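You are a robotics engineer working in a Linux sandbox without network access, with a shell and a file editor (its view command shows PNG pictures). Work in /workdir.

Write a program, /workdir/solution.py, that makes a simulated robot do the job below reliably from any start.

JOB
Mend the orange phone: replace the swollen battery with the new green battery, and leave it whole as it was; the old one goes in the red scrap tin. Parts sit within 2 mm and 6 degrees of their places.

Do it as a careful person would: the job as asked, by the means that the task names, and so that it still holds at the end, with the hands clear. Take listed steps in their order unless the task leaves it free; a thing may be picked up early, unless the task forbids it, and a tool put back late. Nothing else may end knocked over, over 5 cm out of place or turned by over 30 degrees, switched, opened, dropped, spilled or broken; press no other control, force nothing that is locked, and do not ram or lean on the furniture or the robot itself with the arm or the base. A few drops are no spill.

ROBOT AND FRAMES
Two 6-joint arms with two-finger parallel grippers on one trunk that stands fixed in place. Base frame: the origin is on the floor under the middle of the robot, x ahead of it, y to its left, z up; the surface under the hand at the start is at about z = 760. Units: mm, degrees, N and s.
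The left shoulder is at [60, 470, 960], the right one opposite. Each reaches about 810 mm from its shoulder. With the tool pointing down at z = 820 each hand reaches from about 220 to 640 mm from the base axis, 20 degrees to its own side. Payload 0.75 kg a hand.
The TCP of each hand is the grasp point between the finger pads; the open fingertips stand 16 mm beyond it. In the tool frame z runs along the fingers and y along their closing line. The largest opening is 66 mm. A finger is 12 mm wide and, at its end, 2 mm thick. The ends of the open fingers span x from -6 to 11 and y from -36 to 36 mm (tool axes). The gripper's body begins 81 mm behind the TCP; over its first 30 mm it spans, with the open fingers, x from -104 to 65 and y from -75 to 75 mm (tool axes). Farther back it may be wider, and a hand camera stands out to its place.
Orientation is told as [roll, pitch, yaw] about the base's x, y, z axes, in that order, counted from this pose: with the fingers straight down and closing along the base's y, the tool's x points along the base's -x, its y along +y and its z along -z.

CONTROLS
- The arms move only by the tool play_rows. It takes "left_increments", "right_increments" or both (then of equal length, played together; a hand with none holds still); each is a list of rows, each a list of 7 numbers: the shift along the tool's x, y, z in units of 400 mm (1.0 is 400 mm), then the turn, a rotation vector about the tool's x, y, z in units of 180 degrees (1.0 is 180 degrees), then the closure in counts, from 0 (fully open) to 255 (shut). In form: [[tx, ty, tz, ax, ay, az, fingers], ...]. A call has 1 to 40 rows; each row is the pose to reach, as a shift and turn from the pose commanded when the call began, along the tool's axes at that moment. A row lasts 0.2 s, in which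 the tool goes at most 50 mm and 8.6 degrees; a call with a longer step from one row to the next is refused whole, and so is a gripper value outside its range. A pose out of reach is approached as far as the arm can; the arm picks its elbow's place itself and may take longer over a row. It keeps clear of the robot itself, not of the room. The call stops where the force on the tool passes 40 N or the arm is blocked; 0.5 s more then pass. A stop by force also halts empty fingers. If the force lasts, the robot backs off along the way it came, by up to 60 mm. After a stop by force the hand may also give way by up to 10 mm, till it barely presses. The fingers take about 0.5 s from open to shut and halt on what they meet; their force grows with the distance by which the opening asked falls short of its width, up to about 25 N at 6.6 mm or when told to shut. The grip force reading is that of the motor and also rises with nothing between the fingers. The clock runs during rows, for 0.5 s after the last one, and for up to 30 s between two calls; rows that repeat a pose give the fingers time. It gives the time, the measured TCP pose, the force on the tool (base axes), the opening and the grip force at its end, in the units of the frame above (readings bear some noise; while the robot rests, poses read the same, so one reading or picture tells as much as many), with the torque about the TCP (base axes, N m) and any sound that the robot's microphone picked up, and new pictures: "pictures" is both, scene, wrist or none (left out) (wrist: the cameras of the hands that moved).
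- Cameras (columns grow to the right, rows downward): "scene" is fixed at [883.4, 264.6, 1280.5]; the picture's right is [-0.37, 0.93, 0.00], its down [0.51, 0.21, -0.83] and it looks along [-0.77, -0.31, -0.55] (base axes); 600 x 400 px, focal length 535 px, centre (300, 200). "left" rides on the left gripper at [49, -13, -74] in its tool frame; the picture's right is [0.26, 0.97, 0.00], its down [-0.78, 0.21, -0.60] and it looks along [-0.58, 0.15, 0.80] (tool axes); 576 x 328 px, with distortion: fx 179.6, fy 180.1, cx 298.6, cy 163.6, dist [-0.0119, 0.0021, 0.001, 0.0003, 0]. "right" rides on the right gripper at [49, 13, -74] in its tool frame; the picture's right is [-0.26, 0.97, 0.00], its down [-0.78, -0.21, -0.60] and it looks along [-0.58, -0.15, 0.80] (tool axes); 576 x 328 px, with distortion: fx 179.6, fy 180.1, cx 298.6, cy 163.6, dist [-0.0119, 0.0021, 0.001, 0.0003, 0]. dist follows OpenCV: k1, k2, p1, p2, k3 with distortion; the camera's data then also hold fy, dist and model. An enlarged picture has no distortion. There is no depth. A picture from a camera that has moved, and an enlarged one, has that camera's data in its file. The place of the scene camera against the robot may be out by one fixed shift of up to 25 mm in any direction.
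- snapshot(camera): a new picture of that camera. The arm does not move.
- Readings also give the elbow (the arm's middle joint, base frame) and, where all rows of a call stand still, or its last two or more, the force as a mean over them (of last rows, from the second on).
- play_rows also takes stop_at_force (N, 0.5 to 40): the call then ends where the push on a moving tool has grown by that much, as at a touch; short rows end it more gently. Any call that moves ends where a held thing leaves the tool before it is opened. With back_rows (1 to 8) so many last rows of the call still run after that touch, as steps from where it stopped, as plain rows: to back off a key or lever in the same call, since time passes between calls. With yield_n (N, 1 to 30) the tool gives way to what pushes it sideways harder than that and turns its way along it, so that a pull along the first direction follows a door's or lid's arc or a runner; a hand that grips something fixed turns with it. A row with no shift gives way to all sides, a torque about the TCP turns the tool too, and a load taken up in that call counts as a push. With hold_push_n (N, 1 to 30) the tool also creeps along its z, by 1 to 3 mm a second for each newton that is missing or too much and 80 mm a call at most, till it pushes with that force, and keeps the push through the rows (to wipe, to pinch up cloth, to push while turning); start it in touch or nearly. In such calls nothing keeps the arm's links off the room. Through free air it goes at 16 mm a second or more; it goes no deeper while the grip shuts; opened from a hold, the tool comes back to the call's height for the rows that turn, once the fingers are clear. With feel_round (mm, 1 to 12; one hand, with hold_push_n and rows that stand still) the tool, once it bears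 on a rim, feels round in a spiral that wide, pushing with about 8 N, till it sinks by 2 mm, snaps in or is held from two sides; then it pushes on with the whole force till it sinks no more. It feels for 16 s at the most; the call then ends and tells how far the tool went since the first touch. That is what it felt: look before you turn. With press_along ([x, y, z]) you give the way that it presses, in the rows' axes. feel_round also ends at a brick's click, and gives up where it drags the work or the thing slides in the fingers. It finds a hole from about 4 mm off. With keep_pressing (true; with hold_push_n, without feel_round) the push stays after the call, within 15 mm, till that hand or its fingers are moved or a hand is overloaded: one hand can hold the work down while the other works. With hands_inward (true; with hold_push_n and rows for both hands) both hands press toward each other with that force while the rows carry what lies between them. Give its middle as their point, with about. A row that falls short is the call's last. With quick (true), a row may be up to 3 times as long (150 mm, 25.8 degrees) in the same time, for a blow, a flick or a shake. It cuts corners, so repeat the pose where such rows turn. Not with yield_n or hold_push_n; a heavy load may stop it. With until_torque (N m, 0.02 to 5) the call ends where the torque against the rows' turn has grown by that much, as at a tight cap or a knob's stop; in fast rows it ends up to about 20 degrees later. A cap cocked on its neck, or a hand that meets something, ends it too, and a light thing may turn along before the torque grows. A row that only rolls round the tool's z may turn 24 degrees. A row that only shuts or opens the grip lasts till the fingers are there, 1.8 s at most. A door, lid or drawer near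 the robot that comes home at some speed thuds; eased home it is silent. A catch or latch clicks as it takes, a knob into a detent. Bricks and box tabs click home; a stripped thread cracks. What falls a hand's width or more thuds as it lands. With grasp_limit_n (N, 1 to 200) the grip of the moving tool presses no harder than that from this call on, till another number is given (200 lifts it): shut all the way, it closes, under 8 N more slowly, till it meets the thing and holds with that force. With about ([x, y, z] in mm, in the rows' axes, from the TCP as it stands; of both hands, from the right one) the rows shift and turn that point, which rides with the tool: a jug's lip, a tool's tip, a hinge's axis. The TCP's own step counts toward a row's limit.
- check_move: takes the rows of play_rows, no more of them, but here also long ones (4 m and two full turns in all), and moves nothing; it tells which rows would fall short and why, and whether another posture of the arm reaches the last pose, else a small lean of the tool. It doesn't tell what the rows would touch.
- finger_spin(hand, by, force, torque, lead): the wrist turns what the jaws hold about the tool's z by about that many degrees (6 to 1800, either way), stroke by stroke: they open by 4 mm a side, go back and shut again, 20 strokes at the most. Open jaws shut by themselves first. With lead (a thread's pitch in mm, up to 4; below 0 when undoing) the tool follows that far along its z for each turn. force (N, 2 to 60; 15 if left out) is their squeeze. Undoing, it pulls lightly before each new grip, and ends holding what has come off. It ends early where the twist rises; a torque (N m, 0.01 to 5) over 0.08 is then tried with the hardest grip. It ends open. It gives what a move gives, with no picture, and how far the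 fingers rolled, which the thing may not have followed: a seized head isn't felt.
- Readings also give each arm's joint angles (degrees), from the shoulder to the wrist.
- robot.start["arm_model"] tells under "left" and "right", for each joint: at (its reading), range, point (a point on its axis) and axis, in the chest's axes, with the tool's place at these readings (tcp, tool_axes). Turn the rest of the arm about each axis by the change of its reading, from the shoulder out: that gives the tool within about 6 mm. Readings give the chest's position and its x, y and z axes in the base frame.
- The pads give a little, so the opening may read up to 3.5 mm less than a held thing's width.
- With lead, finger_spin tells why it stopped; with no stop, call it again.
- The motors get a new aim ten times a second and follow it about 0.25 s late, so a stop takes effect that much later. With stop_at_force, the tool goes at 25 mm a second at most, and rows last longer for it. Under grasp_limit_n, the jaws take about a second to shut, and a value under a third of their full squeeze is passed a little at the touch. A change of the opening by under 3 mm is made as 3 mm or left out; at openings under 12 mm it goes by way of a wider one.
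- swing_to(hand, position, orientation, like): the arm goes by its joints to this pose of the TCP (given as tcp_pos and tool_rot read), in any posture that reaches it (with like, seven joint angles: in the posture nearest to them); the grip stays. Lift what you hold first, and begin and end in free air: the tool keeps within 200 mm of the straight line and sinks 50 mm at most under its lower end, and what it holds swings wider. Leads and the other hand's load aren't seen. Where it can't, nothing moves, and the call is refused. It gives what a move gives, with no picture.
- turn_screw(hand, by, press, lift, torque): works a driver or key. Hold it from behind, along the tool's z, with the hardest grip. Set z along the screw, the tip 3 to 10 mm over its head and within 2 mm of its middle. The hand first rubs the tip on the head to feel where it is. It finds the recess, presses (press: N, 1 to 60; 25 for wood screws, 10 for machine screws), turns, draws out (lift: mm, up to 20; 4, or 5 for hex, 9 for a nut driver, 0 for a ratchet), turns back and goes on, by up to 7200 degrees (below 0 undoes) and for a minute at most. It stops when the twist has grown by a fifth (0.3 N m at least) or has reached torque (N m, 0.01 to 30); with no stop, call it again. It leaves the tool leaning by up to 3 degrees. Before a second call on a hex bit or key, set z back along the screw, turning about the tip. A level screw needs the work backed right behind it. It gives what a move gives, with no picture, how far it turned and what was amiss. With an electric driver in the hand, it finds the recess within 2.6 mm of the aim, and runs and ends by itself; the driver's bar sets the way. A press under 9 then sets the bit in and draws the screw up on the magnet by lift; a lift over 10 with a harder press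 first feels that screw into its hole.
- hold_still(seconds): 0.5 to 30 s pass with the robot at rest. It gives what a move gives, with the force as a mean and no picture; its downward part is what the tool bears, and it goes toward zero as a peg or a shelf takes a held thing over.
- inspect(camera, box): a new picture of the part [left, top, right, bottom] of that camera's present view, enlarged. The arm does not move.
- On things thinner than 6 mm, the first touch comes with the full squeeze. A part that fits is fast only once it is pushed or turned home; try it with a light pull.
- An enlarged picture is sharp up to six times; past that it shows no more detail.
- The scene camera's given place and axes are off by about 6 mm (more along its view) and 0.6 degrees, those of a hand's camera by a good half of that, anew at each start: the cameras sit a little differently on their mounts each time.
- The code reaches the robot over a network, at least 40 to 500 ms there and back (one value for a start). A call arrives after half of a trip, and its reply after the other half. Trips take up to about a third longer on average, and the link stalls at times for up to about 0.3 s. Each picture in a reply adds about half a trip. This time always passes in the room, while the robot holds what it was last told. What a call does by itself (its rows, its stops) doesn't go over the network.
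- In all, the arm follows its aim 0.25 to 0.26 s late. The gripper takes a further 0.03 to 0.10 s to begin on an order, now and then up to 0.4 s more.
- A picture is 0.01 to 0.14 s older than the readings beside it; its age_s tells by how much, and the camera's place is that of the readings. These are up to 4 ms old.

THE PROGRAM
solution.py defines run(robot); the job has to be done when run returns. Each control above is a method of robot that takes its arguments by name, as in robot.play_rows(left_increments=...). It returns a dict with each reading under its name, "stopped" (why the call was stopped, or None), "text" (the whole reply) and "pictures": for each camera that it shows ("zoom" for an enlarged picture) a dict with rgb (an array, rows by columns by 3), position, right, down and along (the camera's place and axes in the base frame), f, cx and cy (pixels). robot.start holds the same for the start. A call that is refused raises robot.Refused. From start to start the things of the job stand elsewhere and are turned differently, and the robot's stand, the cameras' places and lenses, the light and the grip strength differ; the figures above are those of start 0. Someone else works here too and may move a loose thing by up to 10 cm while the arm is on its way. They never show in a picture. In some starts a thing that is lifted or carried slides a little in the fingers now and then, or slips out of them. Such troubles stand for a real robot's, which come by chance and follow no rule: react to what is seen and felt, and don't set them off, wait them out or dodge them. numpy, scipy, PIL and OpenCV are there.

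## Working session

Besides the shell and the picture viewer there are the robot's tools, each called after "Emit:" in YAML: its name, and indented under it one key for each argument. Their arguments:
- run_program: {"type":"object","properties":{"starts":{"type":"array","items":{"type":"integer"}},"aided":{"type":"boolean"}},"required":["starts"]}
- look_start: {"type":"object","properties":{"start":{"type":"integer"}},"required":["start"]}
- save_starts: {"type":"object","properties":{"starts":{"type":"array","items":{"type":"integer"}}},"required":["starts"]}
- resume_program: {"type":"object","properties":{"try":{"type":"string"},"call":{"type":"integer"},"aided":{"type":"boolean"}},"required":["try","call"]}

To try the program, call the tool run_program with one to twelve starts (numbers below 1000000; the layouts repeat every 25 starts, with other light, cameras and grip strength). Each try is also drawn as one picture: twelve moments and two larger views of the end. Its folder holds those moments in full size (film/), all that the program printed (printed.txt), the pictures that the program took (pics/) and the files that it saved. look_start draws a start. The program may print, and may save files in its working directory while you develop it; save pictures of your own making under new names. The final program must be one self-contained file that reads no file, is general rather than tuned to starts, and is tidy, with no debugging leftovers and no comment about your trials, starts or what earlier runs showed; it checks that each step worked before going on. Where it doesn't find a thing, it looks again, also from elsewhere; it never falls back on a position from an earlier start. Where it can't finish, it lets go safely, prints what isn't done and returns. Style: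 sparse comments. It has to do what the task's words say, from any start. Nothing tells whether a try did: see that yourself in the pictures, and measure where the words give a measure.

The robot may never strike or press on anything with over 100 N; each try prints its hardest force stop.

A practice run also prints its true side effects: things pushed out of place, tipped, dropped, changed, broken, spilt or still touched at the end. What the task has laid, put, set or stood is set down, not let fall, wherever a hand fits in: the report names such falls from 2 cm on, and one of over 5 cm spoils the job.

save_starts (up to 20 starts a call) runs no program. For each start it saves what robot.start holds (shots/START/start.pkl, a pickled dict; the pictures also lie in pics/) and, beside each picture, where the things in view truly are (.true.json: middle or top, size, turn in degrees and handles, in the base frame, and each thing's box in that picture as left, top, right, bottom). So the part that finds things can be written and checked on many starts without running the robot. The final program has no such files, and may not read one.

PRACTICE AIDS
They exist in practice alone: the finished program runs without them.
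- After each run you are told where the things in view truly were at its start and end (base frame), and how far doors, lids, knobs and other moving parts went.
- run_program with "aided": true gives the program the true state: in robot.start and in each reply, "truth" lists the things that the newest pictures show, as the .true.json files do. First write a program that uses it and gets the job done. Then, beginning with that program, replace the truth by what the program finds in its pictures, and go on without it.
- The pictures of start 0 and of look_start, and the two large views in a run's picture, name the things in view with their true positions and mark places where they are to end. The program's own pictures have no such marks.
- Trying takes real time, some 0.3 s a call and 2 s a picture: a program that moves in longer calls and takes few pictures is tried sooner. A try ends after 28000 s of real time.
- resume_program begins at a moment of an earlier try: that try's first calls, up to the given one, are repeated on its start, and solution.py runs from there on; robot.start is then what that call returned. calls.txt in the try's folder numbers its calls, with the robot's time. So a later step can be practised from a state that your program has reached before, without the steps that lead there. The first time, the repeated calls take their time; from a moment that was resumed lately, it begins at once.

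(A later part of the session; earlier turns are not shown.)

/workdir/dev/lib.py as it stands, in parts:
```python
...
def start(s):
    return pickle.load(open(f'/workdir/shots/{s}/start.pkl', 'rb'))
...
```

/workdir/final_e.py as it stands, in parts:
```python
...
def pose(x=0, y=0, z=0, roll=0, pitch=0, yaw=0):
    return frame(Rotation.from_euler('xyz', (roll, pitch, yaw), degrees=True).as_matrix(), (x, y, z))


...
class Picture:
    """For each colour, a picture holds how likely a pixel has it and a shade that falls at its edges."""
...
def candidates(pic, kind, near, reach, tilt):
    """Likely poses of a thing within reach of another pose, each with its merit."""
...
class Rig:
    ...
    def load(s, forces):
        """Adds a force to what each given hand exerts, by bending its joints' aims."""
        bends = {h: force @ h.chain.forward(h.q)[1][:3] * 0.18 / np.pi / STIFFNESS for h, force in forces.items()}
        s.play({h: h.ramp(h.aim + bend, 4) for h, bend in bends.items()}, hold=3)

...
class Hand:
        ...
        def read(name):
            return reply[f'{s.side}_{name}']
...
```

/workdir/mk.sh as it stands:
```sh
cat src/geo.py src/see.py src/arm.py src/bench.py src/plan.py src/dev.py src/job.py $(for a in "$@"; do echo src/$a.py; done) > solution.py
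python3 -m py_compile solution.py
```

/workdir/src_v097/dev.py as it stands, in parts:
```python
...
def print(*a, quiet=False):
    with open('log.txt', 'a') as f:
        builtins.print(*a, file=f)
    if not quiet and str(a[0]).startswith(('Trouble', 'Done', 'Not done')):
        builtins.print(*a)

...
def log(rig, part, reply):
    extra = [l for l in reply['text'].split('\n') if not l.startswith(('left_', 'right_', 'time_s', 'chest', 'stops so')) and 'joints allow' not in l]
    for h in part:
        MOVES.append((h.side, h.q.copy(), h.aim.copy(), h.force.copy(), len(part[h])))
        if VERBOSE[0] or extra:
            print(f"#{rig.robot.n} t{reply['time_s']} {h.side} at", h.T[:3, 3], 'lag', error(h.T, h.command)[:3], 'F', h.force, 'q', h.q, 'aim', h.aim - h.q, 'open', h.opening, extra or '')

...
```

View /workdir/pics/f254.png

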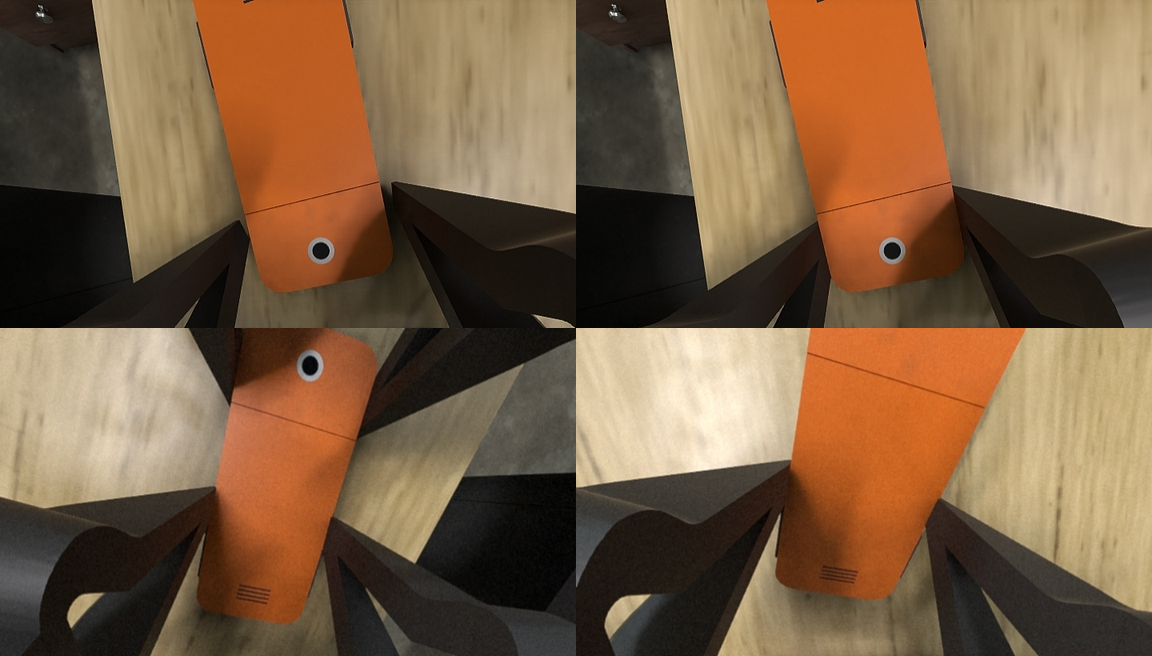

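Emit:
run_program:
  starts: [254]
  aided: true

```text
start 254: the program ran to its end; ended at 130 s after 104 calls; force stops 0; side effects: none; picture: runs/099_start254/film.png
truly, at the start (base frame, mm): orange phone middle [425.0, 42.0, 767.0], turned -72.0 degrees; new green battery middle [408.0, -69.0, 779.0], turned -75.0 degrees; orange battery door middle [410.0, 37.0, 772.0], turned -72.0 degrees; red scrap tin top [464.0, 205.0, 764.0], turned -100.0 degrees; battery rest middle [408.0, -69.0, 768.0], turned -75.0 degrees; red scrap tin middle [464.0, 205.0, 771.0], turned -100.0 degrees; cross-head screwdriver middle [612.0, -130.0, 765.0], turned -2.0 degrees; star screwdriver middle [612.0, -102.0, 765.0], turned 1.0 degrees; flat screwdriver middle [612.0, -74.0, 765.0], turned 4.0 degrees; cleaning brush middle [620.0, -195.0, 768.0], turned 0.0 degrees; plastic pry tool middle [610.0, -35.0, 762.0], turned 2.0 degrees; scrap circuit board middle [613.0, 155.0, 765.0], turned -87.0 degrees; scrap tray middle [610.0, 210.0, 775.0], turned -87.0 degrees; scrap circuit board middle [610.0, 211.0, 765.0], turned -87.0 degrees; scrap circuit board middle [607.0, 267.0, 765.0], turned -87.0 degrees; small steel dish middle [650.0, -275.0, 774.0], turned -90.0 degrees
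truly, at the end (base frame, mm): orange phone middle [334.0, 55.0, 767.0], turned -171.0 degrees; new green battery middle [408.0, -69.0, 779.0], turned -75.0 degrees; orange battery door middle [444.0, 59.0, 762.0], turned 159.0 degrees; swollen battery middle [332.0, 65.0, 769.0], turned -171.0 degrees; red scrap tin top [464.0, 205.0, 764.0], turned -100.0 degrees; red scrap tin middle [464.0, 205.0, 771.0], turned -100.0 degrees; battery rest middle [408.0, -69.0, 768.0], turned -75.0 degrees; cross-head screwdriver middle [612.0, -130.0, 765.0], turned -2.0 degrees; cleaning brush middle [620.0, -195.0, 768.0], turned 0.0 degrees; scrap circuit board middle [607.0, 267.0, 765.0], turned -87.0 degrees; star screwdriver middle [612.0, -102.0, 765.0], turned 1.0 degrees; scrap tray middle [610.0, 210.0, 775.0], turned -87.0 degrees; scrap circuit board middle [610.0, 211.0, 765.0], turned -87.0 degrees; flat screwdriver middle [612.0, -74.0, 765.0], turned 4.0 degrees; scrap circuit board middle [613.0, 155.0, 765.0], turned -87.0 degrees; small steel dish middle [650.0, -275.0, 774.0], turned -90.0 degrees
truly, parts that move: kitchen scale tare button slides from 0 (shut) to 2 (open) mm: -0 at the start, -0 to -0 on the way, -0 at the end
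```

```bash
cd /workdir && grep -n "pull\|heard\|HEARD" runs/099_start254/log.txt | cut -c1-220; cat > src/x21.py <<'E'


def run(robot):
    keep = ('time', 'heard', 'stop', 'left_tcp', 'right_tcp', 'left_tool', 'right_tool', 'left_ft', 'right_ft', 'left_mean', 'right_mean', 'left_open', 'right_open')
    builtins.print(' | '.join(l for l in robot.start['text'].split('\n') if l.startswith(keep)))
    for cam in ('left', 'right', 'scene'):
        r = robot.snapshot(camera=cam)
    r = robot.inspect(camera='scene', box=[200, 180, 380, 300])
    builtins.print([(t['name'], t['centre'], t['tilt']) for t in r['truth'] if 'orange' in t['name']])
E
sh mk.sh x21
```

```text
38:   pull 0.14 [-0.1 -1.3 -2.2] 2.57 at [336.5 58.7 770.2] holder [345. 26.7 762.8] [-0.8 -0.3 17.9] 0
39:#86 t102.1 left at [337.1  58.2 772. ] lag [ -4.4   5.5 -18.6] F [-1.9  2.6 -0.2] q [ 50.5  30.5 104.9  29.1  26.2 128.1] aim [ 0.1 -0.9 -0.4  0.1 -0.5  0.2] open 46.9 ['heard: pop']
40:#86 t102.1 right at [345.2  26.5 762.7] lag [10.5 15.1 22.6] F [-1.4 -1.9 21.1] q [ 51.4  42.6  87.8  47.   32.3 101.2] aim [-0.1  2.3  1.4 -0.6  0.1 -0.3] open 47.5 ['heard: pop']
41:   pull 25.57 [ 0.3 0.2 -2.6] 2.62 at [337.5 57.7 795.6] holder [345.2 26.5 762.7] [-1.9 -2.3 20.4] -1
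```

Emit:
resume_program:
  try: "098_start254"
  call: 97
  aided: true

```text
start 254: the program ran to its end; ended at 119 s after 4 calls; force stops 0; side effects: rp phone is still touched; rp cover is still touched; picture: runs/100_start254/film.png
truly, at the start (base frame, mm): orange phone middle [425.0, 42.0, 767.0], turned -72.0 degrees; new green battery middle [408.0, -69.0, 779.0], turned -75.0 degrees; orange battery door middle [410.0, 37.0, 772.0], turned -72.0 degrees; red scrap tin top [464.0, 205.0, 764.0], turned -100.0 degrees; battery rest middle [408.0, -69.0, 768.0], turned -75.0 degrees; red scrap tin middle [464.0, 205.0, 771.0], turned -100.0 degrees; cross-head screwdriver middle [612.0, -130.0, 765.0], turned -2.0 degrees; star screwdriver middle [612.0, -102.0, 765.0], turned 1.0 degrees; flat screwdriver middle [612.0, -74.0, 765.0], turned 4.0 degrees; cleaning brush middle [620.0, -195.0, 768.0], turned 0.0 degrees; plastic pry tool middle [610.0, -35.0, 762.0], turned 2.0 degrees; scrap circuit board middle [613.0, 155.0, 765.0], turned -87.0 degrees; scrap tray middle [610.0, 210.0, 775.0], turned -87.0 degrees; scrap circuit board middle [610.0, 211.0, 765.0], turned -87.0 degrees; scrap circuit board middle [607.0, 267.0, 765.0], turned -87.0 degrees; small steel dish middle [650.0, -275.0, 774.0], turned -90.0 degrees
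truly, at the end (base frame, mm): orange phone middle [328.0, 57.0, 776.0], turned -172.0 degrees; new green battery middle [408.0, -69.0, 779.0], turned -75.0 degrees; orange battery door middle [326.0, 71.0, 784.0], turned -172.0 degrees; red scrap tin top [464.0, 205.0, 764.0], turned -100.0 degrees; battery rest middle [408.0, -69.0, 768.0], turned -75.0 degrees; red scrap tin middle [464.0, 205.0, 771.0], turned -100.0 degrees; scrap circuit board middle [613.0, 155.0, 765.0], turned -87.0 degrees; scrap tray middle [610.0, 210.0, 775.0], turned -87.0 degrees; scrap circuit board middle [610.0, 211.0, 765.0], turned -87.0 degrees; scrap circuit board middle [607.0, 267.0, 765.0], turned -87.0 degrees
time_s: 118.9 | left_tcp_pos: [329.8, 70.1, 803.7] | left_tool_rot: [2.5, 23.4, 101.1] | left_ft_force: [0.3, -0.4, -16.8] | left_mean force: [0.21, -1.2, -16.37] | left_opening: 46.9 | right_tcp_pos: [340.3, 14.2, 783.1] | right_tool_rot: [-1.4, 34.1, -87.3] | right_ft_force: [0.2, 3.0, 26.9] | right_mean force: [-0.16, 2.7, 26.54] | right_opening: 47.2
[('orange phone', [328.0, 57.0, 776.0], 10), ('orange battery door', [326.0, 71.0, 784.0], 10)]
```

```bash
cd /workdir && grep -n "HOLD\b\|pull" src/see.py src/plan.py | cut -c1-200; python3 - <<'E'
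import glob,re
out=[]
for f in sorted(glob.glob('/workdir/runs/0[4-9]*/log.txt')):
    L=open(f).read().split('\n')
    cur=[];step=''
    for l in L:
        if l.startswith('=='): step=l[3:15]
        if l.startswith('   pull '):
            cur.append(l)
        elif cur and not l.startswith('#'):
            m=[re.match(r'\s+pull (\S+) \[(.*?)\] (\S+)',c) for c in cur]
            if all(m):
                out.append((f.split('/')[-2],step,len(cur),cur[-1].split()[-1],[(float(x[1]),x[3]) for x in m][-3:]))
            cur=[]
import collections
print(len(out))
for st in ('take off the','put the swol'):
    print(st,sorted(collections.Counter(o[2] for o in out if o[1]==st).items()))
print([o for o in out if o[3]=='0'])
for o in out:
    if o[2]>=9 and o[0]>'07': print(o)
E
```

```text
src/plan.py:3:HOLD = tips(30, 0, 3.5, 32)
src/plan.py:35:        handling = dict(grips=grips((0,), 1.6, pitches), seat=BAY, pull=tips(-2, 0, 1.8, 18, 180),
src/plan.py:39:                       spares=grips((-8, -32, 14), 0.7, pitches, (180, 0), 0.6), seat=pose(z=9), pull=tips(-8, 0, 1.2, 21, 180))
src/plan.py:141:        """The cost of opening the phone at this pose, the hand that holds it down and the hand that pulls."""
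src/plan.py:142:        return min(((holder.strain(T @ HOLD) + max(worker.strain(T @ part.seat @ part.pull) for part in (s.door, s.old)), holder, worker)
src/plan.py:151:            worker, pull = s.roles(T)[2], s.old.pull
src/plan.py:152:            to_tin = min(worker.strain(T @ BAY @ pull, goal @ pull) for goal in s.in_tin())
src/plan.py:156:        places = [(cost + s.roles(T)[0] + s.hindrance(s.phone, T, HOLD), T) for cost, T in s.places(s.phone, headings, (360, 0), (100, 100))
275
take off the [(1, 52), (2, 23), (3, 16), (4, 12), (5, 9), (6, 5), (7, 4), (8, 4), (10, 2), (11, 1), (13, 2), (14, 1), (15, 1), (16, 8), (20, 1), (29, 1)]
put the swol [(1, 110), (2, 11), (3, 2), (4, 2), (6, 1), (8, 1)]
[('043_start15', 'take off the', 8, '0', [(7.21, 'holder'), (9.58, 'holder'), (13.25, 'holder')]), ('046_start112', 'take off the', 16, '0', [(1.57, 'holder'), (1.57, 'holder'), (1.67, 'holder')]), ('046_start112', 'take off the', 16, '0', [(1.67, 'holder'), (1.89, 'holder'), (2.49, 'holder')]), ('046_start112', 'take off the', 16, '0', [(2.07, 'holder'), (2.29, 'holder'), (2.59, 'holder')]), ('046_start112', 'take off the', 16, '0', [(2.3, 'holder'), (2.5, 'holder'), (2.62, 'holder')]), ('046_start112', 'take off the', 16, '0', [(1.57, 'holder'), (1.79, 'holder'), (2.19, 'holder')]), ('046_start112', 'take off the', 16, '0', [(1.69, 'holder'), (1.8, 'holder'), (2.1, 'holder')]), ('046_start112', 'take off the', 16, '0', [(1.92, 'holder'), (1.92, 'holder'), (2.4, 'holder')]), ('046_start113', 'take off the', 16, '0', [(3.99, 'holder'), (4.29, 'holder'), (4.9, 'holder')]), ('046_start113', 'take off the', 7, '0', [(8.29, 'holder'), (8.59, 'holder'), (13.96, 'holder')]), ('049_start112', '', 19, '0', [(0.89, '18.66'), (0.89, '19.35'), (0.89, '19.79')]), ('050_start112', '', 9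, '0', [(-0.15, '11.8'), (-0.13, '14.58'), (0.15, '14.94')]), ('051_start118', 'take off the', 8, '0', [(7.42, '2.41'), (8.96, '2.63'), (11.41, '2.32')]), ('054_start134', 'take off the', 8, '0', [(1.96, '5.83'), (9.34, '1.8'), (12.51, '2.36')]), ('054_start135', 'take off the', 29, '0', [(4.85, '23.37'), (4.85, '24.91'), (4.85, '26.82')]), ('074_start185', 'take off the', 8, '0', [(2.8, '5.3'), (10.2, '2.28'), (10.74, '3.23')]), ('083_start182', 'take off the', 4, '0', [(3.9, '2.33'), (6.87, '2.91'), (10.62, '2.92')])]
('084_start182', 'take off the', 20, '-1', [(3.09, '18.91'), (3.19, '20.13'), (20.67, '1.24')])
```

Emit:
resume_program:
  try: "098_start254"
  call: 94
  aided: true

```text
start 254: the program ran to its end; ended at 115 s after 4 calls; force stops 0; side effects: rp phone is still touched; rp cover is still touched; picture: runs/101_start254/film.png
truly, at the start (base frame, mm): orange phone middle [425.0, 42.0, 767.0], turned -72.0 degrees; new green battery middle [408.0, -69.0, 779.0], turned -75.0 degrees; orange battery door middle [410.0, 37.0, 772.0], turned -72.0 degrees; red scrap tin top [464.0, 205.0, 764.0], turned -100.0 degrees; battery rest middle [408.0, -69.0, 768.0], turned -75.0 degrees; red scrap tin middle [464.0, 205.0, 771.0], turned -100.0 degrees; cross-head screwdriver middle [612.0, -130.0, 765.0], turned -2.0 degrees; star screwdriver middle [612.0, -102.0, 765.0], turned 1.0 degrees; flat screwdriver middle [612.0, -74.0, 765.0], turned 4.0 degrees; cleaning brush middle [620.0, -195.0, 768.0], turned 0.0 degrees; plastic pry tool middle [610.0, -35.0, 762.0], turned 2.0 degrees; scrap circuit board middle [613.0, 155.0, 765.0], turned -87.0 degrees; scrap tray middle [610.0, 210.0, 775.0], turned -87.0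 degrees; scrap circuit board middle [610.0, 211.0, 765.0], turned -87.0 degrees; scrap circuit board middle [607.0, 267.0, 765.0], turned -87.0 degrees; small steel dish middle [650.0, -275.0, 774.0], turned -90.0 degrees
truly, at the end (base frame, mm): orange phone middle [327.0, 57.0, 776.0], turned -172.0 degrees; new green battery middle [408.0, -69.0, 779.0], turned -75.0 degrees; orange battery door middle [325.0, 71.0, 783.0], turned -172.0 degrees; red scrap tin top [464.0, 205.0, 764.0], turned -100.0 degrees; battery rest middle [408.0, -69.0, 768.0], turned -75.0 degrees; red scrap tin middle [464.0, 205.0, 771.0], turned -100.0 degrees; scrap circuit board middle [613.0, 155.0, 765.0], turned -87.0 degrees; scrap tray middle [610.0, 210.0, 775.0], turned -87.0 degrees; scrap circuit board middle [610.0, 211.0, 765.0], turned -87.0 degrees; scrap circuit board middle [607.0, 267.0, 765.0], turned -87.0 degrees
time_s: 114.7 | left_tcp_pos: [328.8, 70.6, 802.9] | left_tool_rot: [2.5, 23.0, 101.2] | left_ft_force: [1.2, -3.0, -17.0] | left_mean force: [1.07, -3.82, -16.53] | left_opening: 46.9 | right_tcp_pos: [339.6, 14.8, 783.1] | right_tool_rot: [-1.3, 34.1, -87.1] | right_ft_force: [0.5, 3.7, 24.5] | right_mean force: [0.09, 3.34, 24.17] | right_opening: 47.2
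[('orange phone', [327.0, 57.0, 776.0], 9), ('orange battery door', [325.0, 71.0, 783.0], 9)]
```

```bash
cd /workdir && for r in 051_start118 054_start134 074_start185 083_start182 084_start182; do echo "== $r"; awk '/^== take off/{f=1} /^== put the swol/{f=0} f' runs/$r/log.txt | grep -A2 "^   pull\|heard" | grep -v "^--" | sed 's/ q \[.*open/ open/' | cut -c1-165 | head -26; done
```

```text
== 051_start118
#35 t57.5 left at [416.7  37.8 762.5] lag [ -1.6   2.1 -12.8] F [ 4.7 -5.9  0.1] open 47.1 ['heard: pop']
   #36 left zoom phone at [416.5 37.9 759.8 -0.4 0.2 -0.9] tip [ 0.2 -0.1 2.7 -0. -0.2 0.3] 0.92
DROPPED phone
   pull 0.78 [-0.9 0.3 -0.2] 0.93 at [330.1 98.1 771.2] holder [330.9 60.4 763. ] [-0.9 -1.2 15.2] 0
   pull 0.98 [-2.1 1.9 -0.3] 2.88 at [330.2 97.9 771.4] holder [330.9 60.4 763. ] [-0.8 -1.6 15.1] 0
   pull 1.1 [-2. 2.7 -0.1] 3.34 at [330.3 97.8 771.5] holder [331. 60.4 763. ] [-1.2 -2.2 15.9] 0
   pull 2.32 [-1.3 2.3 -2. ] 3.32 at [333. 97.4 772.7] holder [331. 60.4 763. ] [-1.7 -2.4 16.8] 0
   pull 2.6 [-0.2 2.3 -2.7] 3.53 at [333.4 97.4 773. ] holder [331. 60.4 763. ] [-1.4 -2.8 17. ] 0
   pull 7.42 [ 0.7 -0.3 -2.3] 2.41 at [335.1 94.6 777.8] holder [331. 60.4 763. ] [-1. -1.7 15.8] 0
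   pull 8.96 [-0.4 0.1 -2.6] 2.63 at [336.8 93.5 779.3] holder [331.1 60.4 763. ] [-0.9 -2.5 20.5] 0
   pull 11.41 [-0.1 0.1 -2.3] 2.32 at [337.6 91.8 781.8] holder [331.1 60.4 763. ] [-1.9 -2.9 20.1] 0
   #90 left held door at [452.6 30.5 794.7 0.4 0.3 -92.3] tip [ -9.1 -1.3 0.9 0. 21. -180. ] 0.32
   left lowered 9 [-0.6 -0.7 12.1 -0.2 0.1 0.3] F [-1.9 0.5 13.2]
== 054_start134
#35 t53.9 left at [430.9  90.4 763.5] lag [6.7 2.6 4. ] F [0.  1.  9.3] open 47.2 ['heard: pop']
   left lowered 1 [ 1. 0.6 12.7 -0. 0.1 0. ] F [0. 1. 9.3]
   #39 left wide phone at [433.2 93.1 761.3 0.2 0.8 -80.7] tip [-0.5 1.8 52. 0.5 -0.6 0.5] [[0.94, 0.91]]
   pull 1.06 [-1.6 1.3 -1. ] 2.3 at [434.3 97.6 771.2] holder [437.9 64.5 762.4] [ 3.4 3.8 19.4] 0
   pull 1.36 [-0.8 1.3 -1.3] 2.01 at [434.7 97.5 771.5] holder [438. 64.4 762.4] [ 3.3 4.1 19. ] 0
   pull 1.54 [-3.8 2.2 -1.6] 4.68 at [434.7 97.5 771.7] holder [438. 64.4 762.4] [ 3.3 3.9 18.9] 0
   pull 1.54 [-2.5 1.6 -1.8] 3.47 at [434.7 97.5 771.7] holder [438. 64.4 762.4] [ 3.2 3.4 18.9] 0
   pull 1.88 [-2.8 3.1 -2.5] 4.85 at [435. 97.7 772.1] holder [438.1 64.3 762.4] [ 2.7 2.6 19.2] 0
   pull 1.96 [-3.9 3.4 -2.7] 5.83 at [435. 97.7 772.1] holder [438.1 64.3 762.4] [ 3. 3.1 19.4] 0
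   pull 9.34 [ 0.6 -0.2 -1.7] 1.8 at [440.4 96.3 779.5] holder [438.1 64.4 762.4] [ 2.4 2.3 22.4] 0
   pull 12.51 [-0.2 0.3 -2.3] 2.36 at [443.1 93.8 782.7] holder [438.1 64.4 762.4] [ 2.8 2.3 23.5] 0
   #91 left held door at [ 312.9 151.6 802.4 0.3 -0.1 -109.5] tip [ -8.8 -0.1 -1.8 0. 20.9 -179.5] 0.43
   left lowered 6 [-0.5 -0.6 11.4 -0.1 0. -0.1] F [-0.9 1.2 6.9]
== 074_start185
#35 t53.6 left at [419.1  68.5 763.2] lag [ -3.3   3.1 -19.4] F [ 2.6 -2.9 -0.4] open 47.2 ['heard: pop']
   #36 left zoom phone at [418.5 69.2 760.5 0. -0.1 -41.9] tip [ 0.9 -0.1 2.7 -0.2 -0.3 -0.1] 0.95
   #39 left held phone at [320.3 49.5 796.6 -0.1 0.2 -89.9] tip [ 0.9 -0.1 2.7 0. -0.3 -0.2] 0.9
   pull 0.64 [-1.1 0.4 -1.8] 2.12 at [332.7 58.6 770.4] holder [324.1 22.5 762.6] [ 0.4 0.4 18.6] 0
   pull 0.76 [-0.3 -0.3 -1.9] 1.92 at [332.7 58.4 770.5] holder [324.1 22.4 762.6] [ 0.1 0.1 19. ] 0
   pull 1.17 [-0.3 1.1 -2.3] 2.57 at [332.9 58.2 770.9] holder [324.2 22.4 762.6] [-0.2 -0.7 19.1] 0
   pull 1.17 [-1.2 1.7 -2.6] 3.33 at [332.9 58.3 770.9] holder [324.2 22.4 762.6] [ 0.1 0. 20.2] 0
   pull 1.59 [-1.2 2.9 -3.1] 4.45 at [333.1 58.2 771.3] holder [324.3 22.3 762.6] [-0.7 -1.5 20.7] 0
   pull 2.8 [-1.7 3.4 -3.7] 5.3 at [334.2 57.8 772.5] holder [324.2 22. 762.9] [-0.9 -1.7 20.4] 0
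   pull 10.2 [-0.2 0.2 -2.2] 2.28 at [338.6 52.9 779.9] holder [324.2 22. 762.9] [ 0.7 0.4 18.4] 0
   pull 10.74 [ 0.1 1.6 -2.8] 3.23 at [339.1 52.7 780.5] holder [324.2 22. 762.8] [-0.2 -0.8 22.8] 0
DROPPED door
Trouble: injected drop of the door
== 083_start182
   pull 2.18 [ 0.1 -0.5 -1.8] 1.84 at [355.5 40.3 772.9] holder [358.5 0.6 763.2] [-0.7 -1.1 19.4] 0
   pull 3.9 [-0.2 -0.3 -2.3] 2.33 at [356.3 39.1 774.6] holder [358.5 0.6 763.2] [-0.9 -1.1 19.4] 0
   pull 6.87 [ 1.1 -1. -2.5] 2.91 at [357. 37.7 777.6] holder [358.5 0.6 763.2] [-1. -1. 19.1] 0
   pull 10.62 [ 1.2 -1.7 -2.1] 2.92 at [359.6 35.1 781.4] holder [358.4 0.6 763.2] [-0.7 -1.1 19. ] 0
   #56 left held door at [452. 53.4 799.9 0.3 -1.3 -86.8] tip [ -8.2 0.1 1.3 -0. 20.5 179.9] 0.94
   left lowered 6 [ 0.2 -1.6 13.4 -0.3 0.2 0.5] F [ 0.5 -2.1 7.5]
== 084_start182
   pull 0.17 [ -0.6 -1.5 -10.7] 10.78 at [337.6 28.5 771.6] holder [336.9 -4.3 764.3] [ 1.1 2.4 21.8] 0
   pull 0.17 [ -0.4 -0.1 -11.4] 11.37 at [337.6 28.5 771.6] holder [336.9 -4.3 764.3] [ 0.5 1.7 21.1] 0
   pull 0.17 [ -0.6 0.1 -10.3] 10.28 at [337.6 28.5 771.6] holder [336.9 -4.3 764.3] [ 1. 2.1 19. ] 0
   pull 0.53 [ -1.1 1.7 -11.9] 12.12 at [337.6 28.4 772. ] holder [337. -4.4 764.4] [ 0.2 0.5 22.9] 0
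   pull 0.53 [ -0.7 0.7 -10.2] 10.28 at [337.6 28.4 772. ] holder [337.1 -4.4 764.4] [ 1. 0.6 23.1] 0
   pull 0.53 [ -1.4 1.7 -11.5] 11.69 at [337.7 28.4 772. ] holder [337.1 -4.4 764.4] [ 0.9 0.5 23.2] 0
   pull 0.77 [ -0.9 1.3 -13.4] 13.51 at [337.9 28.1 772.2] holder [337.2 -4.6 764.5] [ 0.8 2.1 24.9] 0
   pull 1.75 [ -2.6 3.6 -13.1] 13.79 at [338. 27.9 773.2] holder [337. -5. 764.6] [ 2.7 3.1 24.4] 0
   pull 1.87 [ -1.9 2.5 -14.2] 14.59 at [338. 27.4 773.3] holder [337. -5.5 764.6] [ 1.5 1.5 28. ] 0
   pull 2.2 [ -2.1 3.8 -14.6] 15.27 at [338.5 27.1 773.7] holder [337.6 -5.8 764.6] [ 0.6 0.4 29.2] 0
   pull 2.2 [ -2.2 4.2 -14.3] 15.07 at [338.5 26.9 773.7] holder [337.7 -6. 764.6] [ 1. 0.1 28.7] 0
   pull 2.32 [ -2.6 4.6 -15.8] 16.67 at [338.6 26.8 773.8] holder [337.8 -6.1 764.6] [ 0.6 0. 29.8] 0
   pull 2.52 [ -1.6 3. -15.7] 16.1 at [338.9 26.6 774. ] holder [338. -6.3 764.6] [ 0.6 -0.6 29.1] 0
   pull 2.32 [ -1.1 1.5 -15.2] 15.26 at [338.7 26.3 773.8] holder [337.8 -6.5 764.6] [ 1.1 1.5 27.8] 0
   pull 2.87 [ -1.1 -0.8 -16. ] 16.07 at [339.7 25.3 774.3] holder [338.6 -7.2 764.1] [ 0.8 2.4 30. ] 0
   pull 2.99 [ -0.3 -1.9 -16.9] 17.06 at [339.7 25.1 774.4] holder [338.6 -7.3 764.1] [ 0.4 3. 30.1] 0
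   pull 2.97 [ -0.7 -4.7 -16.5] 17.14 at [339.8 25.1 774.4] holder [338.7 -7.4 764. ] [ 1.6 6.2 29.4] 0
   pull 3.09 [ 0.5 -6.6 -17.7] 18.91 at [339.7 25. 774.5] holder [338.7 -7.5 763.9] [ 1.1 8.2 28.9] 0
   pull 3.19 [ 0.1 -7.5 -18.7] 20.13 at [339.8 24.9 774.6] holder [338.8 -7.6 763.7] [ 2.1 9.3 31.1] 0
#101 t156.7 left at [365.8  29.7 800.1] lag [ -2.7   6.1 -12. ] F [ 1.  -1.4 -3.2] open 47.2 ['heard: pop']
#101 t156.7 right at [338.8  -9.  762.6] lag [ 6.6 36.8 43.7] F [ 1.1  8.3 32.1] open 47.5 ['heard: pop']
   pull 20.67 [ 0.8 -0.3 0.9] 1.24 at [338.7 29.4 792.1] holder [338.8 -9. 762.6] [ 0.7 8.9 32.7] -1
   #109 left held door at [428.8 39.8 793. -0.4 2.6 -90.3] tip [ -7.3 0.1 3. 0. 23.7 180. ] 0.89
   left lowered 6 [ 1.2 0.2 12. -0.3 -0.2 0.4] F [-3.7 3.8 6.5]
```

```bash
cd /workdir && cat src/plan.py
```

```text
HOLD = tips(30, 0, 3.5, 32)
BAY = pose(-10, 0, 6.5)
CARRY = BENCH + 36
PLAY = 11
END_GRIP = tips(20, 0, 4.5, 33)
STANDING_UP = [tips(20, 0, 12 + 46 * math.sin(math.radians(a)), 33 - a) for a in (0, 30, 60, 93)]
LAYING_OVER = [tips(22 + 46 * math.cos(math.radians(a)), 0, 46 * math.sin(math.radians(a)), a / 4 - 83) for a in range(93, 166, 12)]


def grips(places, height, pitches, yaws=(0, 180), cost=0):
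    """Poses of the fingertips on a thing, each with a cost that grows along the lists."""
    return [(cost + 0.5 * i + 0.1 * j + 0.3 * k, tips(u, 0, height + 5 * abs(math.sin(math.radians(p))), p, yaw))
            for i, u in enumerate(places) for j, p in enumerate(pitches) for k, yaw in enumerate(yaws)]


def crowding(gap, least, ample):
    return np.where(gap < least, np.inf, 3 * rise(gap, ample, least) ** 2)


def cheapest(options, what):
    best = min(options, key=lambda option: option[0], default=(np.inf,))
    if best[0] == np.inf:
        raise Trouble('found no ' + what)
    return best


class Site:
    """The things on the bench, and the choice of places, hands and grips for them."""

    def __init__(s, hands):
        s.hands, s.bench = hands, None
        pitches = (10, 0, 20, -10, 30, -20)
        handling = dict(grips=grips((0,), 1.6, pitches), seat=BAY, pull=tips(-2, 0, 1.8, 18, 180),
                        spares=grips((-14, 12), 1.6, pitches, cost=1.2) + grips((0,), 1.6, pitches, (90, -90), 1.5))
        s.phone = Thing('phone', SHUT, grips=grips((0, 14), 2.5, (0, 10, -10, 20, 30, -20)), squeeze=GENTLE)
        s.door = Thing('door', DOOR, grips=grips((-8,), 0.7, (20, 10, 30, 0), (180,)),
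                       spares=grips((-8, -32, 14), 0.7, pitches, (180, 0), 0.6), seat=pose(z=9), pull=tips(-8, 0, 1.2, 21, 180))
        s.old = Thing('swollen battery', OLD, OLD_BACK, **handling)
        s.new = Thing('new battery', NEW, NEW_BACK, BENCH + REST.top, **handling)
        s.tin, s.rest = Thing('tin', TIN), Thing('battery rest', REST)
        s.things = [s.phone, s.new, s.tin, s.door, s.old, s.rest]
        for part in (s.door, s.old):
            s.assign(part, s.phone, part.seat)

    def assign(s, thing, within, place):
        thing.within, thing.place, thing.misses, thing.upsets = within, place, 0, 0
        s.phone.kind = shut_phone(s.door.place) if s.door.within is s.phone else OPEN

    def lying(s, but=None):
        return [thing for thing in s.things if thing.within is None and thing is not but]

    def held(s, hand):
        return next((thing for thing in s.things if thing.within is hand), None)

    def clear(s, thing):
        return all(other.gap(thing.footprint(thing.T)).min() > 8 for other in s.lying(but=thing))

    def doubtful(s, thing, T):
        """The label in the empty bay looks much like the swollen battery."""
        return thing is s.old and thing.within is None and s.phone.covers(T)

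    def find(s, pic, thing, near, reach, tilt, least=0):
        found = [f for f in candidates(pic, thing.kind, near, reach, tilt) if f[0] > least]
        return max(found, key=lambda f: f[0] - 0.3 * s.doubtful(thing, f[1]))[1] if found else None

    def spot(s, pic, thing, near, reach):
        """A thing's level pose as seen from afar, where other green things may pass for the new battery; else None."""
        T = s.find(pic, thing, near, reach, 3, 1.55 if thing is s.new and not thing.upsets else 0)
        return None if T is None else at_height(pic, T, near[2, 3])

    def scrapped(s):
        note('scrapped', s.tin.gap(s.old.box() * (1, 1, 0)).max(), (s.old.T - s.tin.T)[2, 3])  #DEV
        overhang = s.tin.gap(s.old.box() * (1, 1, 0)).max()
        return overhang < 3 and (s.old.T - s.tin.T)[2, 3] < (9 if overhang < -2 else 6)

    def places(s, thing, headings, centre=(400, 20), span=(140, 300)):
        """Level poses on the bench that are free for a thing, each with a cost for being cramped."""
        middles = lattice(*(c + np.arange(-r, r + 1, 10) for c, r in zip(centre, span)), (BENCH,))
        found = []
        for yaw in headings:
            R = pose(yaw=yaw)[:3, :3]
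            P = middles[:, None] + thing.kind.sole @ R.T
            cost = crowding(s.bench.margin(P).min(1), 12, 50)
            for other in s.lying(but=thing):
                cost += crowding(other.gap(P).min(1), 10, 45)
            found += [(c, frame(R, p)) for c, p in zip(cost, middles) if c < np.inf]
        return found

    def clearances(s, thing, T, grip):
        """The other things, each with its distance from the open fingers."""
        fingers = [finger_corners(thing.kind.span(grip) + PLAY, side, (0, 8, 16, 24, 32)) for side in (-1, 1)]
        P = apply(T @ grip, np.vstack(fingers))
        return [(other, other.gap(P).min()) for other in s.lying(but=thing) if not other.covers(T)]

    def hindrance(s, thing, T, grip):
        return sum(3 * rise(gap, 12, 0) ** 2 for _, gap in s.clearances(thing, T, grip))

    def overtopped(s, thing, grip):
        """By how much the things near the open fingers stand higher than the one to be gripped."""
        tops = [other.box()[:, 2].max() for other, gap in s.clearances(thing, thing.T, grip) if gap < 12]
        return np.clip(max(tops, default=0) - thing.box()[:, 2].max(), 0, 20)

    def hemming(s, thing, grip, near):
        """The other things this near the open fingers, if the thing lies flat on the bench beside them."""
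        if thing.within or any(other.covers(thing.T) for other in s.lying(but=thing)):
            return []
        return [other for other, gap in s.clearances(thing, thing.T, grip)
                if gap < near and lean_of(thing.T) < (20 if other is s.tin else 9)]

    def way_out(s, hand, thing, grip):
        """The shift along the closing line that gives a thing the most room."""
        def room(shift):
            T = thing.T @ frame(p=shift * grip[:3, 1])
            sole = thing.footprint(T)
            gap = min(s.bench.margin(sole).min() + 8, *(other.gap(sole).min() for other in s.lying(but=thing)))
            return gap - abs(shift) / 5 - 2 * s.hindrance(thing, T, grip) - hand.strain(level(T) @ grip)

        return max((0, -12, 12, -20, 20), key=room)

    def route(s, thing, start, goals, seating=False):
        """The best way to bring a thing to one of the goals: its cost, the hand, the grip and the goal."""
        best = np.inf, None, None, None
        ways = [(cost + hand.strain(start @ grip, goal @ grip), hand, grip, goal)
                for hand in s.hands for cost, grip in thing.grips + thing.spares * (not seating) for goal in goals]
        for cost, hand, grip, goal in sorted(ways, key=lambda way: way[0]):
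            if cost >= best[0]:
                break
            cost += s.hindrance(thing, start, grip) + s.hindrance(thing, goal, grip)
            best = min(best, (cost, hand, grip, goal), key=lambda way: way[0])
        return best

    def stopover(s, thing, goals, seating):
        """A place to change hands or grips on the way to the goals."""
        places = sorted(s.places(thing, range(0, 360, 30), span=(140, 120)), key=lambda place: place[0] + place[1][0, 3] / 100)
        ways = ((cost + s.route(thing, thing.T, [T])[0] + s.route(thing, T, goals, seating)[0], T) for cost, T in places[:700:7])
        return cheapest(ways, f'way to carry the {thing.name}')[1]

    def roles(s, T):
        """The cost of opening the phone at this pose, the hand that holds it down and the hand that pulls."""
        return min(((holder.strain(T @ HOLD) + max(worker.strain(T @ part.seat @ part.pull) for part in (s.door, s.old)), holder, worker)
                    for holder, worker in (s.hands, s.hands[::-1])), key=lambda roles: roles[0])

    def in_tin(s):
        return [level(s.tin.T) @ pose(z=4, yaw=yaw) for yaw in range(0, 360, 30)]

    def workplace(s):
        """A pose of the phone that both hands reach well, near to the tin and the new battery."""
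        def onward(T):
            worker, pull = s.roles(T)[2], s.old.pull
            to_tin = min(worker.strain(T @ BAY @ pull, goal @ pull) for goal in s.in_tin())
            return min(to_tin, 3) + min(s.route(s.new, s.new.T, [T @ BAY], True)[0], 4) + min(s.route(s.phone, s.phone.T, [T])[0], 5)

        headings = [side + turn for side in (-90, 90) for turn in range(-40, 41, 10)]
        places = [(cost + s.roles(T)[0] + s.hindrance(s.phone, T, HOLD), T) for cost, T in s.places(s.phone, headings, (360, 0), (100, 100))
                  if s.roles(T)[0] < np.inf]
        places = sorted(places, key=lambda place: place[0])[:600:3]
        return cheapest(((cost + onward(T), T) for cost, T in places), 'place on the bench that both hands reach')[1]

    def aside(s, thing, onward=lambda T: 0):
        """A free place near the hand for what it holds."""
        hand, T = thing.within, thing.T
        grip = inv(thing.place)
        places = [(cost + onward(P), P) for cost, P in s.places(thing, heading(T) + np.arange(-90, 91, 30))]
        return cheapest(((cost + 2 * hand.effort(P @ grip) + np.linalg.norm((P - T)[:2, 3]) / 150 + (1 - P[:3, 0] @ T[:3, 0]) / 2, P)
                         for cost, P in places), f'free place for the {thing.name}')[1]

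    def turning(s, T):
        """The cost of turning a battery over at this pose, the hand for it and the pose with the end to be gripped ahead."""
        def cost(hand, A):
            path = [A @ G for G in (END_GRIP, STANDING_UP[1], LAYING_OVER[0], LAYING_OVER[-1])]
            return 2 * hand.strain(*path) + rise(s.bench.margin(apply(A, [(140, 0, 0), (-110, 0, 0)])), 30, 0).sum()

        return min(((cost(hand, A), hand, A) for hand in s.hands for A in (T, T @ pose(yaw=180))), key=lambda way: way[0])

    def lookout(s, part):
        """Where to hold a part near its seat so that the hand sees most of the phone; after a miss, a new place."""
        hand, grip, seat = part.within, inv(part.place), s.phone.T @ part.seat
        marks = np.vstack(list(OPEN.patches.values()))[::5]
        P = apply(raised(s.phone.T, OPEN.face), marks * (1, 1, 0))
        options = []
        for u, v in lattice(range(-45, 46, 15), range(-75, 76, 25)):
            T = pose(*seat[:2, 3], CARRY, yaw=heading(seat)) @ pose(u, v)
            unseen = np.average(~hand.would_see(T @ grip, P, apply(T, part.kind.corners)), weights=np.abs(marks[:, 2]))
            overhang = rise(s.bench.margin(apply(T, part.kind.sole)).min(), 25, 0)
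            way = np.linalg.norm((T - part.T)[:2, 3])
            options.append((5 * (unseen + overhang) + hand.effort(T @ grip) + way / 300 + s.phone.misses * (way < 40), T))
        return cheapest(options, 'view of the phone')[1]

    def near(s, thing, home):
        """The free place nearest to where a thing lay."""
        places = s.places(thing, [heading(home)], home[:2, 3], (100, 100))
        return cheapest(((cost + np.linalg.norm((T - home)[:2, 3]) / 4, T) for cost, T in places), f'free place for the {thing.name}')[1]

    def backdrops(s, hand):
        """A few poses, well apart, in which a hand's camera has bare bench behind the open fingers; the best first."""
        edges, options, chosen = finger_edges(WIDE)(None)[0][::5], [], []
        for x, y, yaw in lattice(range(280, 481, 20), range(-240, 241, 20), range(-60, 61, 30)):
            T = tips(x, y, BENCH + 80, yaw=yaw)
            P = cast((T @ hand.mount)[:3, 3], apply(T, edges), BENCH)
            room = np.min([s.bench.margin(P)] + [other.gap(P) for other in s.lying()], axis=0)
            way = np.linalg.norm((T - hand.T)[:2, 3])
            options.append((10 * (rise(room, 50, 0) ** 2).mean() + hand.effort(T) + s.bench.past_ends(T, 110) / 20 + way / 500, T))
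        for cost, T in sorted(options, key=lambda option: option[0]):
            if cost < np.inf and len(chosen) < 5 and all(moved(T, other, 50, 180) for other in chosen):
                chosen.append(T)
        return chosen

    def parking(s, hand, eye):
        """A pose to the hand's own side in which the arm hides the work least from the scene camera."""
        targets = np.vstack([lattice((300, 400, 500), (-100, 0, 100), (BENCH,))] + [thing.T[:3, 3] for thing in s.lying()])
        rays = (targets - eye) / np.linalg.norm(targets - eye, axis=1)[:, None]
        side = 1 if hand.side == 'left' else -1
        options = []
        for x, y, z in lattice((230, 300, 370, 440), (220, 280, 340), (960, 1060)):
            T = tips(x, side * y, z)
            if hand.strain(T) < np.inf:
                joints = np.vstack([hand.chain.forward(hand.chain.guess(T))[2], T[:3, 3]])
                links = np.linspace(joints[1:-1], joints[2:], 6).reshape(-1, 1, 3)
                hidden = rise(np.linalg.norm(np.cross(links - eye, rays), axis=-1).min(0), 130, 40).sum()
                options.append((hidden + s.bench.past_ends(T, 70) / 10 + np.linalg.norm((x - 300, y - 280, z - 960)) / 200, T))
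        return cheapest(options, 'place to park')[1]
```

```bash
cd /workdir && sed -n '/^def candidates/,/^def [a-z_]*(/p' src/see.py; grep -n "^SHUT\|^OPEN\|^DOOR\|def shut_phone" -A5 src/see.py | cut -c1-190 | head -50; sed -n '/^class Thing/,$p' src/see.py src/bench.py | head -70
```

```text
def candidates(pic, kind, near, reach, tilt):
    """Likely poses of a thing within reach of another pose, each with its merit."""
    found, sigma = [], (20, 20, 10, tilt, tilt, 10)
    for score, T in search(pic, kind, near, reach):
        if score > 0.25:
            T = facing(pic, fit(pic, T, kind.edges, (6, 4, 3), sigma)[0], kind, near)
            T, share = fit(pic, T, kind.edges, (4, 3), sigma)
            if share > 0.4 and score + share > 1.1:
                found.append((score + share, T))
                found[-1] += (score, share)  #DEV
    pic.found = np.round([f[2:] for f in sorted(found, key=lambda f: -f[0])], 2).tolist()  #DEV
    if found: fit(pic, max(found, key=lambda f: f[0])[1], kind.edges, (3,), sigma)  #DEV
    return found
157:def shut_phone(door):
158-    turn = door[:2, :2].T
159-    tail = np.c_[TAIL[:, :2] @ turn + door[:2, 3], TAIL[:, 2:4] @ turn, TAIL[:, 4:]]
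160-    return Kind(-56, 56, 24, 14, {ORANGE: patch(-56, 56, 24)}, prism(HEAD, tail), 0, (41, 47, 3))
161-
162-
--
181:SHUT, OPEN = shut_phone(np.eye(4)), bare_phone()
182:DOOR = Kind(-56, 25.8, 24, 5, {ORANGE: patch(-56, 25.8, 24)}, prism(skirt(outline(-56, 25.8, 24, 9, 0), 5)), -15, (-48, -42, 6))
183-NEW, NEW_BACK = battery(GREEN, (-23, -16, 10), STICKER)
184-OLD, OLD_BACK = battery(GREY, None)
185-TIN = Kind(-55, 55, 45, 22, {RED: patch(-55, 55, 45)}, prism(walls(outline(-54.2, 54.2, 44.2, 7.5, 7.5, 2), 5, 22, RED)), 0, face=18)
186-REST = Kind(-40, 40, 30, 16)
187-
class Thing:
    """A thing where it was last seen; `place` is its pose in the hand or the phone that has it, if any.

    `misses` counts the looks that failed, `upsets` the drops and failed grips after which it may lie askew.
    Its `grips` also serve to seat it, its `spares` only to move it. Its `kind` is its `back` while it lies upside down.
    """

    def __init__(s, name, kind, back=None, z=BENCH, grips=(), spares=(), seat=None, pull=None, squeeze=FIRM):
        s.name, s.kind, s.front, s.back, s.seat, s.pull = name, kind, kind, back, seat, pull
        s.grips, s.spares, s.squeeze = list(grips), list(spares), squeeze
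        s.within, s.place, s.misses, s.upsets = None, pose(420, 60, z), 1, 0

    @property
    def T(s):
        return s.place if s.within is None else s.within.T @ s.place

    @T.setter
    def T(s, T):
        s.place = T if s.within is None else inv(s.within.T) @ T

    def pass_to(s, within):
        T, s.within = s.T, within
        s.T = T

    def clamped(s):
        """The pose with its sides flat between the jaws that hold it."""
        G = inv(s.place) @ DOWN
        turn = pose(yaw=90 * round(heading(G) / 90))
        G = inv(turn) @ G
        return s.within.T @ inv(turn @ tips(G[0, 3], 0, G[2, 3], -math.degrees(math.asin(G[2, 0]))))

    def box(s):
        return apply(s.T, s.kind.corners)

    def footprint(s, T):
        return apply(pose(*T[:2, 3], BENCH, yaw=heading(T)), s.kind.sole)

    def gap(s, P):
        """The distance of points from the thing's box, below zero inside it."""
        local = apply(inv(level(s.T)), P)
        out = np.maximum(s.kind.low - local, local - s.kind.high)
        out[..., 2] = local[..., 2] - s.kind.top
        return np.linalg.norm(np.maximum(out, 0), axis=-1) + np.minimum(out.max(-1), 0)

    def tried(s, grip):
        """Makes a grip dearer, and after an upset all grips at the same place."""
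        def spot(G):
            return G[0, 3], s.kind.span(G)

        for known in (s.grips, s.spares):
            known[:] = [(cost + 0.4 * (G is grip) + 0.7 * (s.upsets and spot(G) == spot(grip)), G) for cost, G in known]

    def covers(s, T):
        return s.gap(np.r_[T[:2, 3], BENCH]) < 0


def cast(eye, P, z):
    """Where points appear at this height, seen from the eye."""
    return eye + (P - eye) * (z - eye[2]) / (P[..., 2:] - eye[2])


def at_height(pic, T, z):
    return pose(*cast(pic.place[:3, 3], T[:3, 3], z), yaw=heading(T))


class Bench:
    """A map of how far each place on the bench is from its edge and from clutter."""
    XS, YS = np.arange(150, 700, CELL), np.arange(-450, 520, CELL)

    def __init__(s, pic, things):
```

```bash
cd /workdir && cat > /tmp/shutcheck.py <<'E'
import glob,json,sys,time
sys.path.insert(0,'/workdir')
import numpy as np, cv2
import final_e as S
from multiprocessing import Pool
def pic(p):
    d=json.load(open(p[:-4]+'.json')); d['rgb']=cv2.imread(p)[...,::-1].copy()
    return S.Picture(d)
def one(d):
    P=sorted(glob.glob(d+'/pics/*scene.png'))
    out=[]
    for p in (P[4],P[5]):
        q=pic(p); r=[]
        for kind in (S.SHUT,S.OPEN):
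            c=S.candidates(q,kind,S.pose(400,20,S.BENCH),330,3)
            r.append(round(max([f[0] for f in c],default=0),2))
        out.append((p.split('/')[-1][:3],*map(float,r)))
    return d.split('/')[-1],out
D=sorted(glob.glob('/workdir/runs/09[78]_*')+glob.glob('/workdir/runs/08[567]_*'))
D=[d for d in D if len(glob.glob(d+'/pics/*scene.png'))>5]
with Pool(2) as p:
    for r in p.imap(one,D): print(r)
E
python3 /tmp/shutcheck.py
```

```text
('085_start186', [('020', 1.86, 0.0), ('061', 1.84, 0.0)])
('085_start187', [('023', 1.75, 0.0), ('062', 1.89, 0.0)])
('085_start195', [('019', 1.86, 0.0), ('056', 1.74, 0.0)])
('085_start196', [('019', 1.78, 0.0), ('053', 1.76, 0.0)])
('086_start224', [('020', 1.75, 0.0), ('134', 1.29, 1.6)])
('086_start225', [('020', 1.86, 0.0), ('124', 1.21, 1.69)])
('086_start226', [('019', 1.78, 0.0), ('127', 1.36, 1.74)])
('086_start227', [('020', 1.8, 0.0), ('135', 1.27, 1.61)])
('086_start228', [('019', 1.85, 0.0), ('123', 1.16, 1.82)])
('086_start229', [('020', 1.88, 0.0), ('123', 1.3, 1.74)])
('086_start230', [('020', 1.81, 0.0), ('120', 1.15, 1.68)])
('086_start231', [('020', 1.88, 0.0), ('117', 1.33, 1.75)])
('086_start232', [('022', 1.65, 0.0), ('112', 1.21, 1.38)])
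('086_start233', [('019', 1.83, 0.0), ('131', 1.22, 1.66)])
('086_start234', [('020', 1.81, 0.0), ('123', 1.27, 1.44)])
('086_start235', [('019', 1.74, 0.0), ('124', 1.29, 1.69)])
('087_start236', [('020', 1.74, 0.0), ('119', 1.26, 1.64)])
('087_start237', [('020', 1.78, 0.0), ('123', 1.25, 1.71)])
('087_start238', [('019', 1.91, 1.11), ('127', 1.41, 1.62)])
('087_start239', [('019', 1.8, 0.0), ('126', 1.12, 1.7)])
('087_start241', [('020', 1.82, 0.0), ('120', 1.28, 1.76)])
('087_start242', [('019', 1.84, 0.0), ('109', 1.43, 1.72)])
('087_start243', [('020', 1.79, 0.0), ('128', 1.29, 1.69)])
('087_start244', [('020', 1.88, 0.0), ('113', 1.31, 1.84)])
('087_start245', [('020', 1.91, 0.0), ('117', 1.38, 1.47)])
('087_start246', [('019', 1.83, 0.0), ('114', 1.35, 1.68)])
('087_start247', [('019', 1.79, 0.0), ('117', 1.21, 1.51)])
('097_start240', [('021', 1.75, 0.0), ('106', 1.34, 1.68)])
('097_start249', [('019', 1.63, 0.0), ('130', 1.21, 1.51)])
('097_start250', [('019', 1.87, 0.0), ('127', 1.23, 1.79)])
('097_start251', [('019', 1.89, 0.0), ('111', 1.18, 1.44)])
('097_start252', [('019', 1.82, 0.0), ('129', 1.23, 1.71)])
('097_start253', [('020', 1.75, 0.0), ('120', 1.24, 1.72)])
('098_start254', [('019', 1.79, 0.0), ('137', 1.81, 0.0)])
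('098_start255', [('020', 1.87, 0.0), ('128', 1.32, 1.78)])
('098_start256', [('020', 1.87, 0.0), ('120', 1.31, 1.78)])
('098_start257', [('020', 1.77, 0.0), ('126', 1.4, 1.7)])
('098_start258', [('022', 1.77, 0.0), ('111', 1.29, 1.76)])
('098_start259', [('019', 1.83, 0.0), ('113', 1.18, 1.57)])
('098_start260', [('020', 1.83, 0.0), ('124', 1.19, 1.74)])
('098_start261', [('020', 1.81, 0.0), ('119', 1.42, 1.73)])
('098_start262', [('023', 1.75, 0.0), ('117', 1.19, 1.67)])
('098_start263', [('020', 1.79, 0.0), ('050', 1.82, 0.0)])
('098_start264', [('020', 1.92, 0.0), ('126', 1.28, 1.79)])
('098_start265', [('020', 1.75, 0.0), ('110', 1.14, 1.69)])
```

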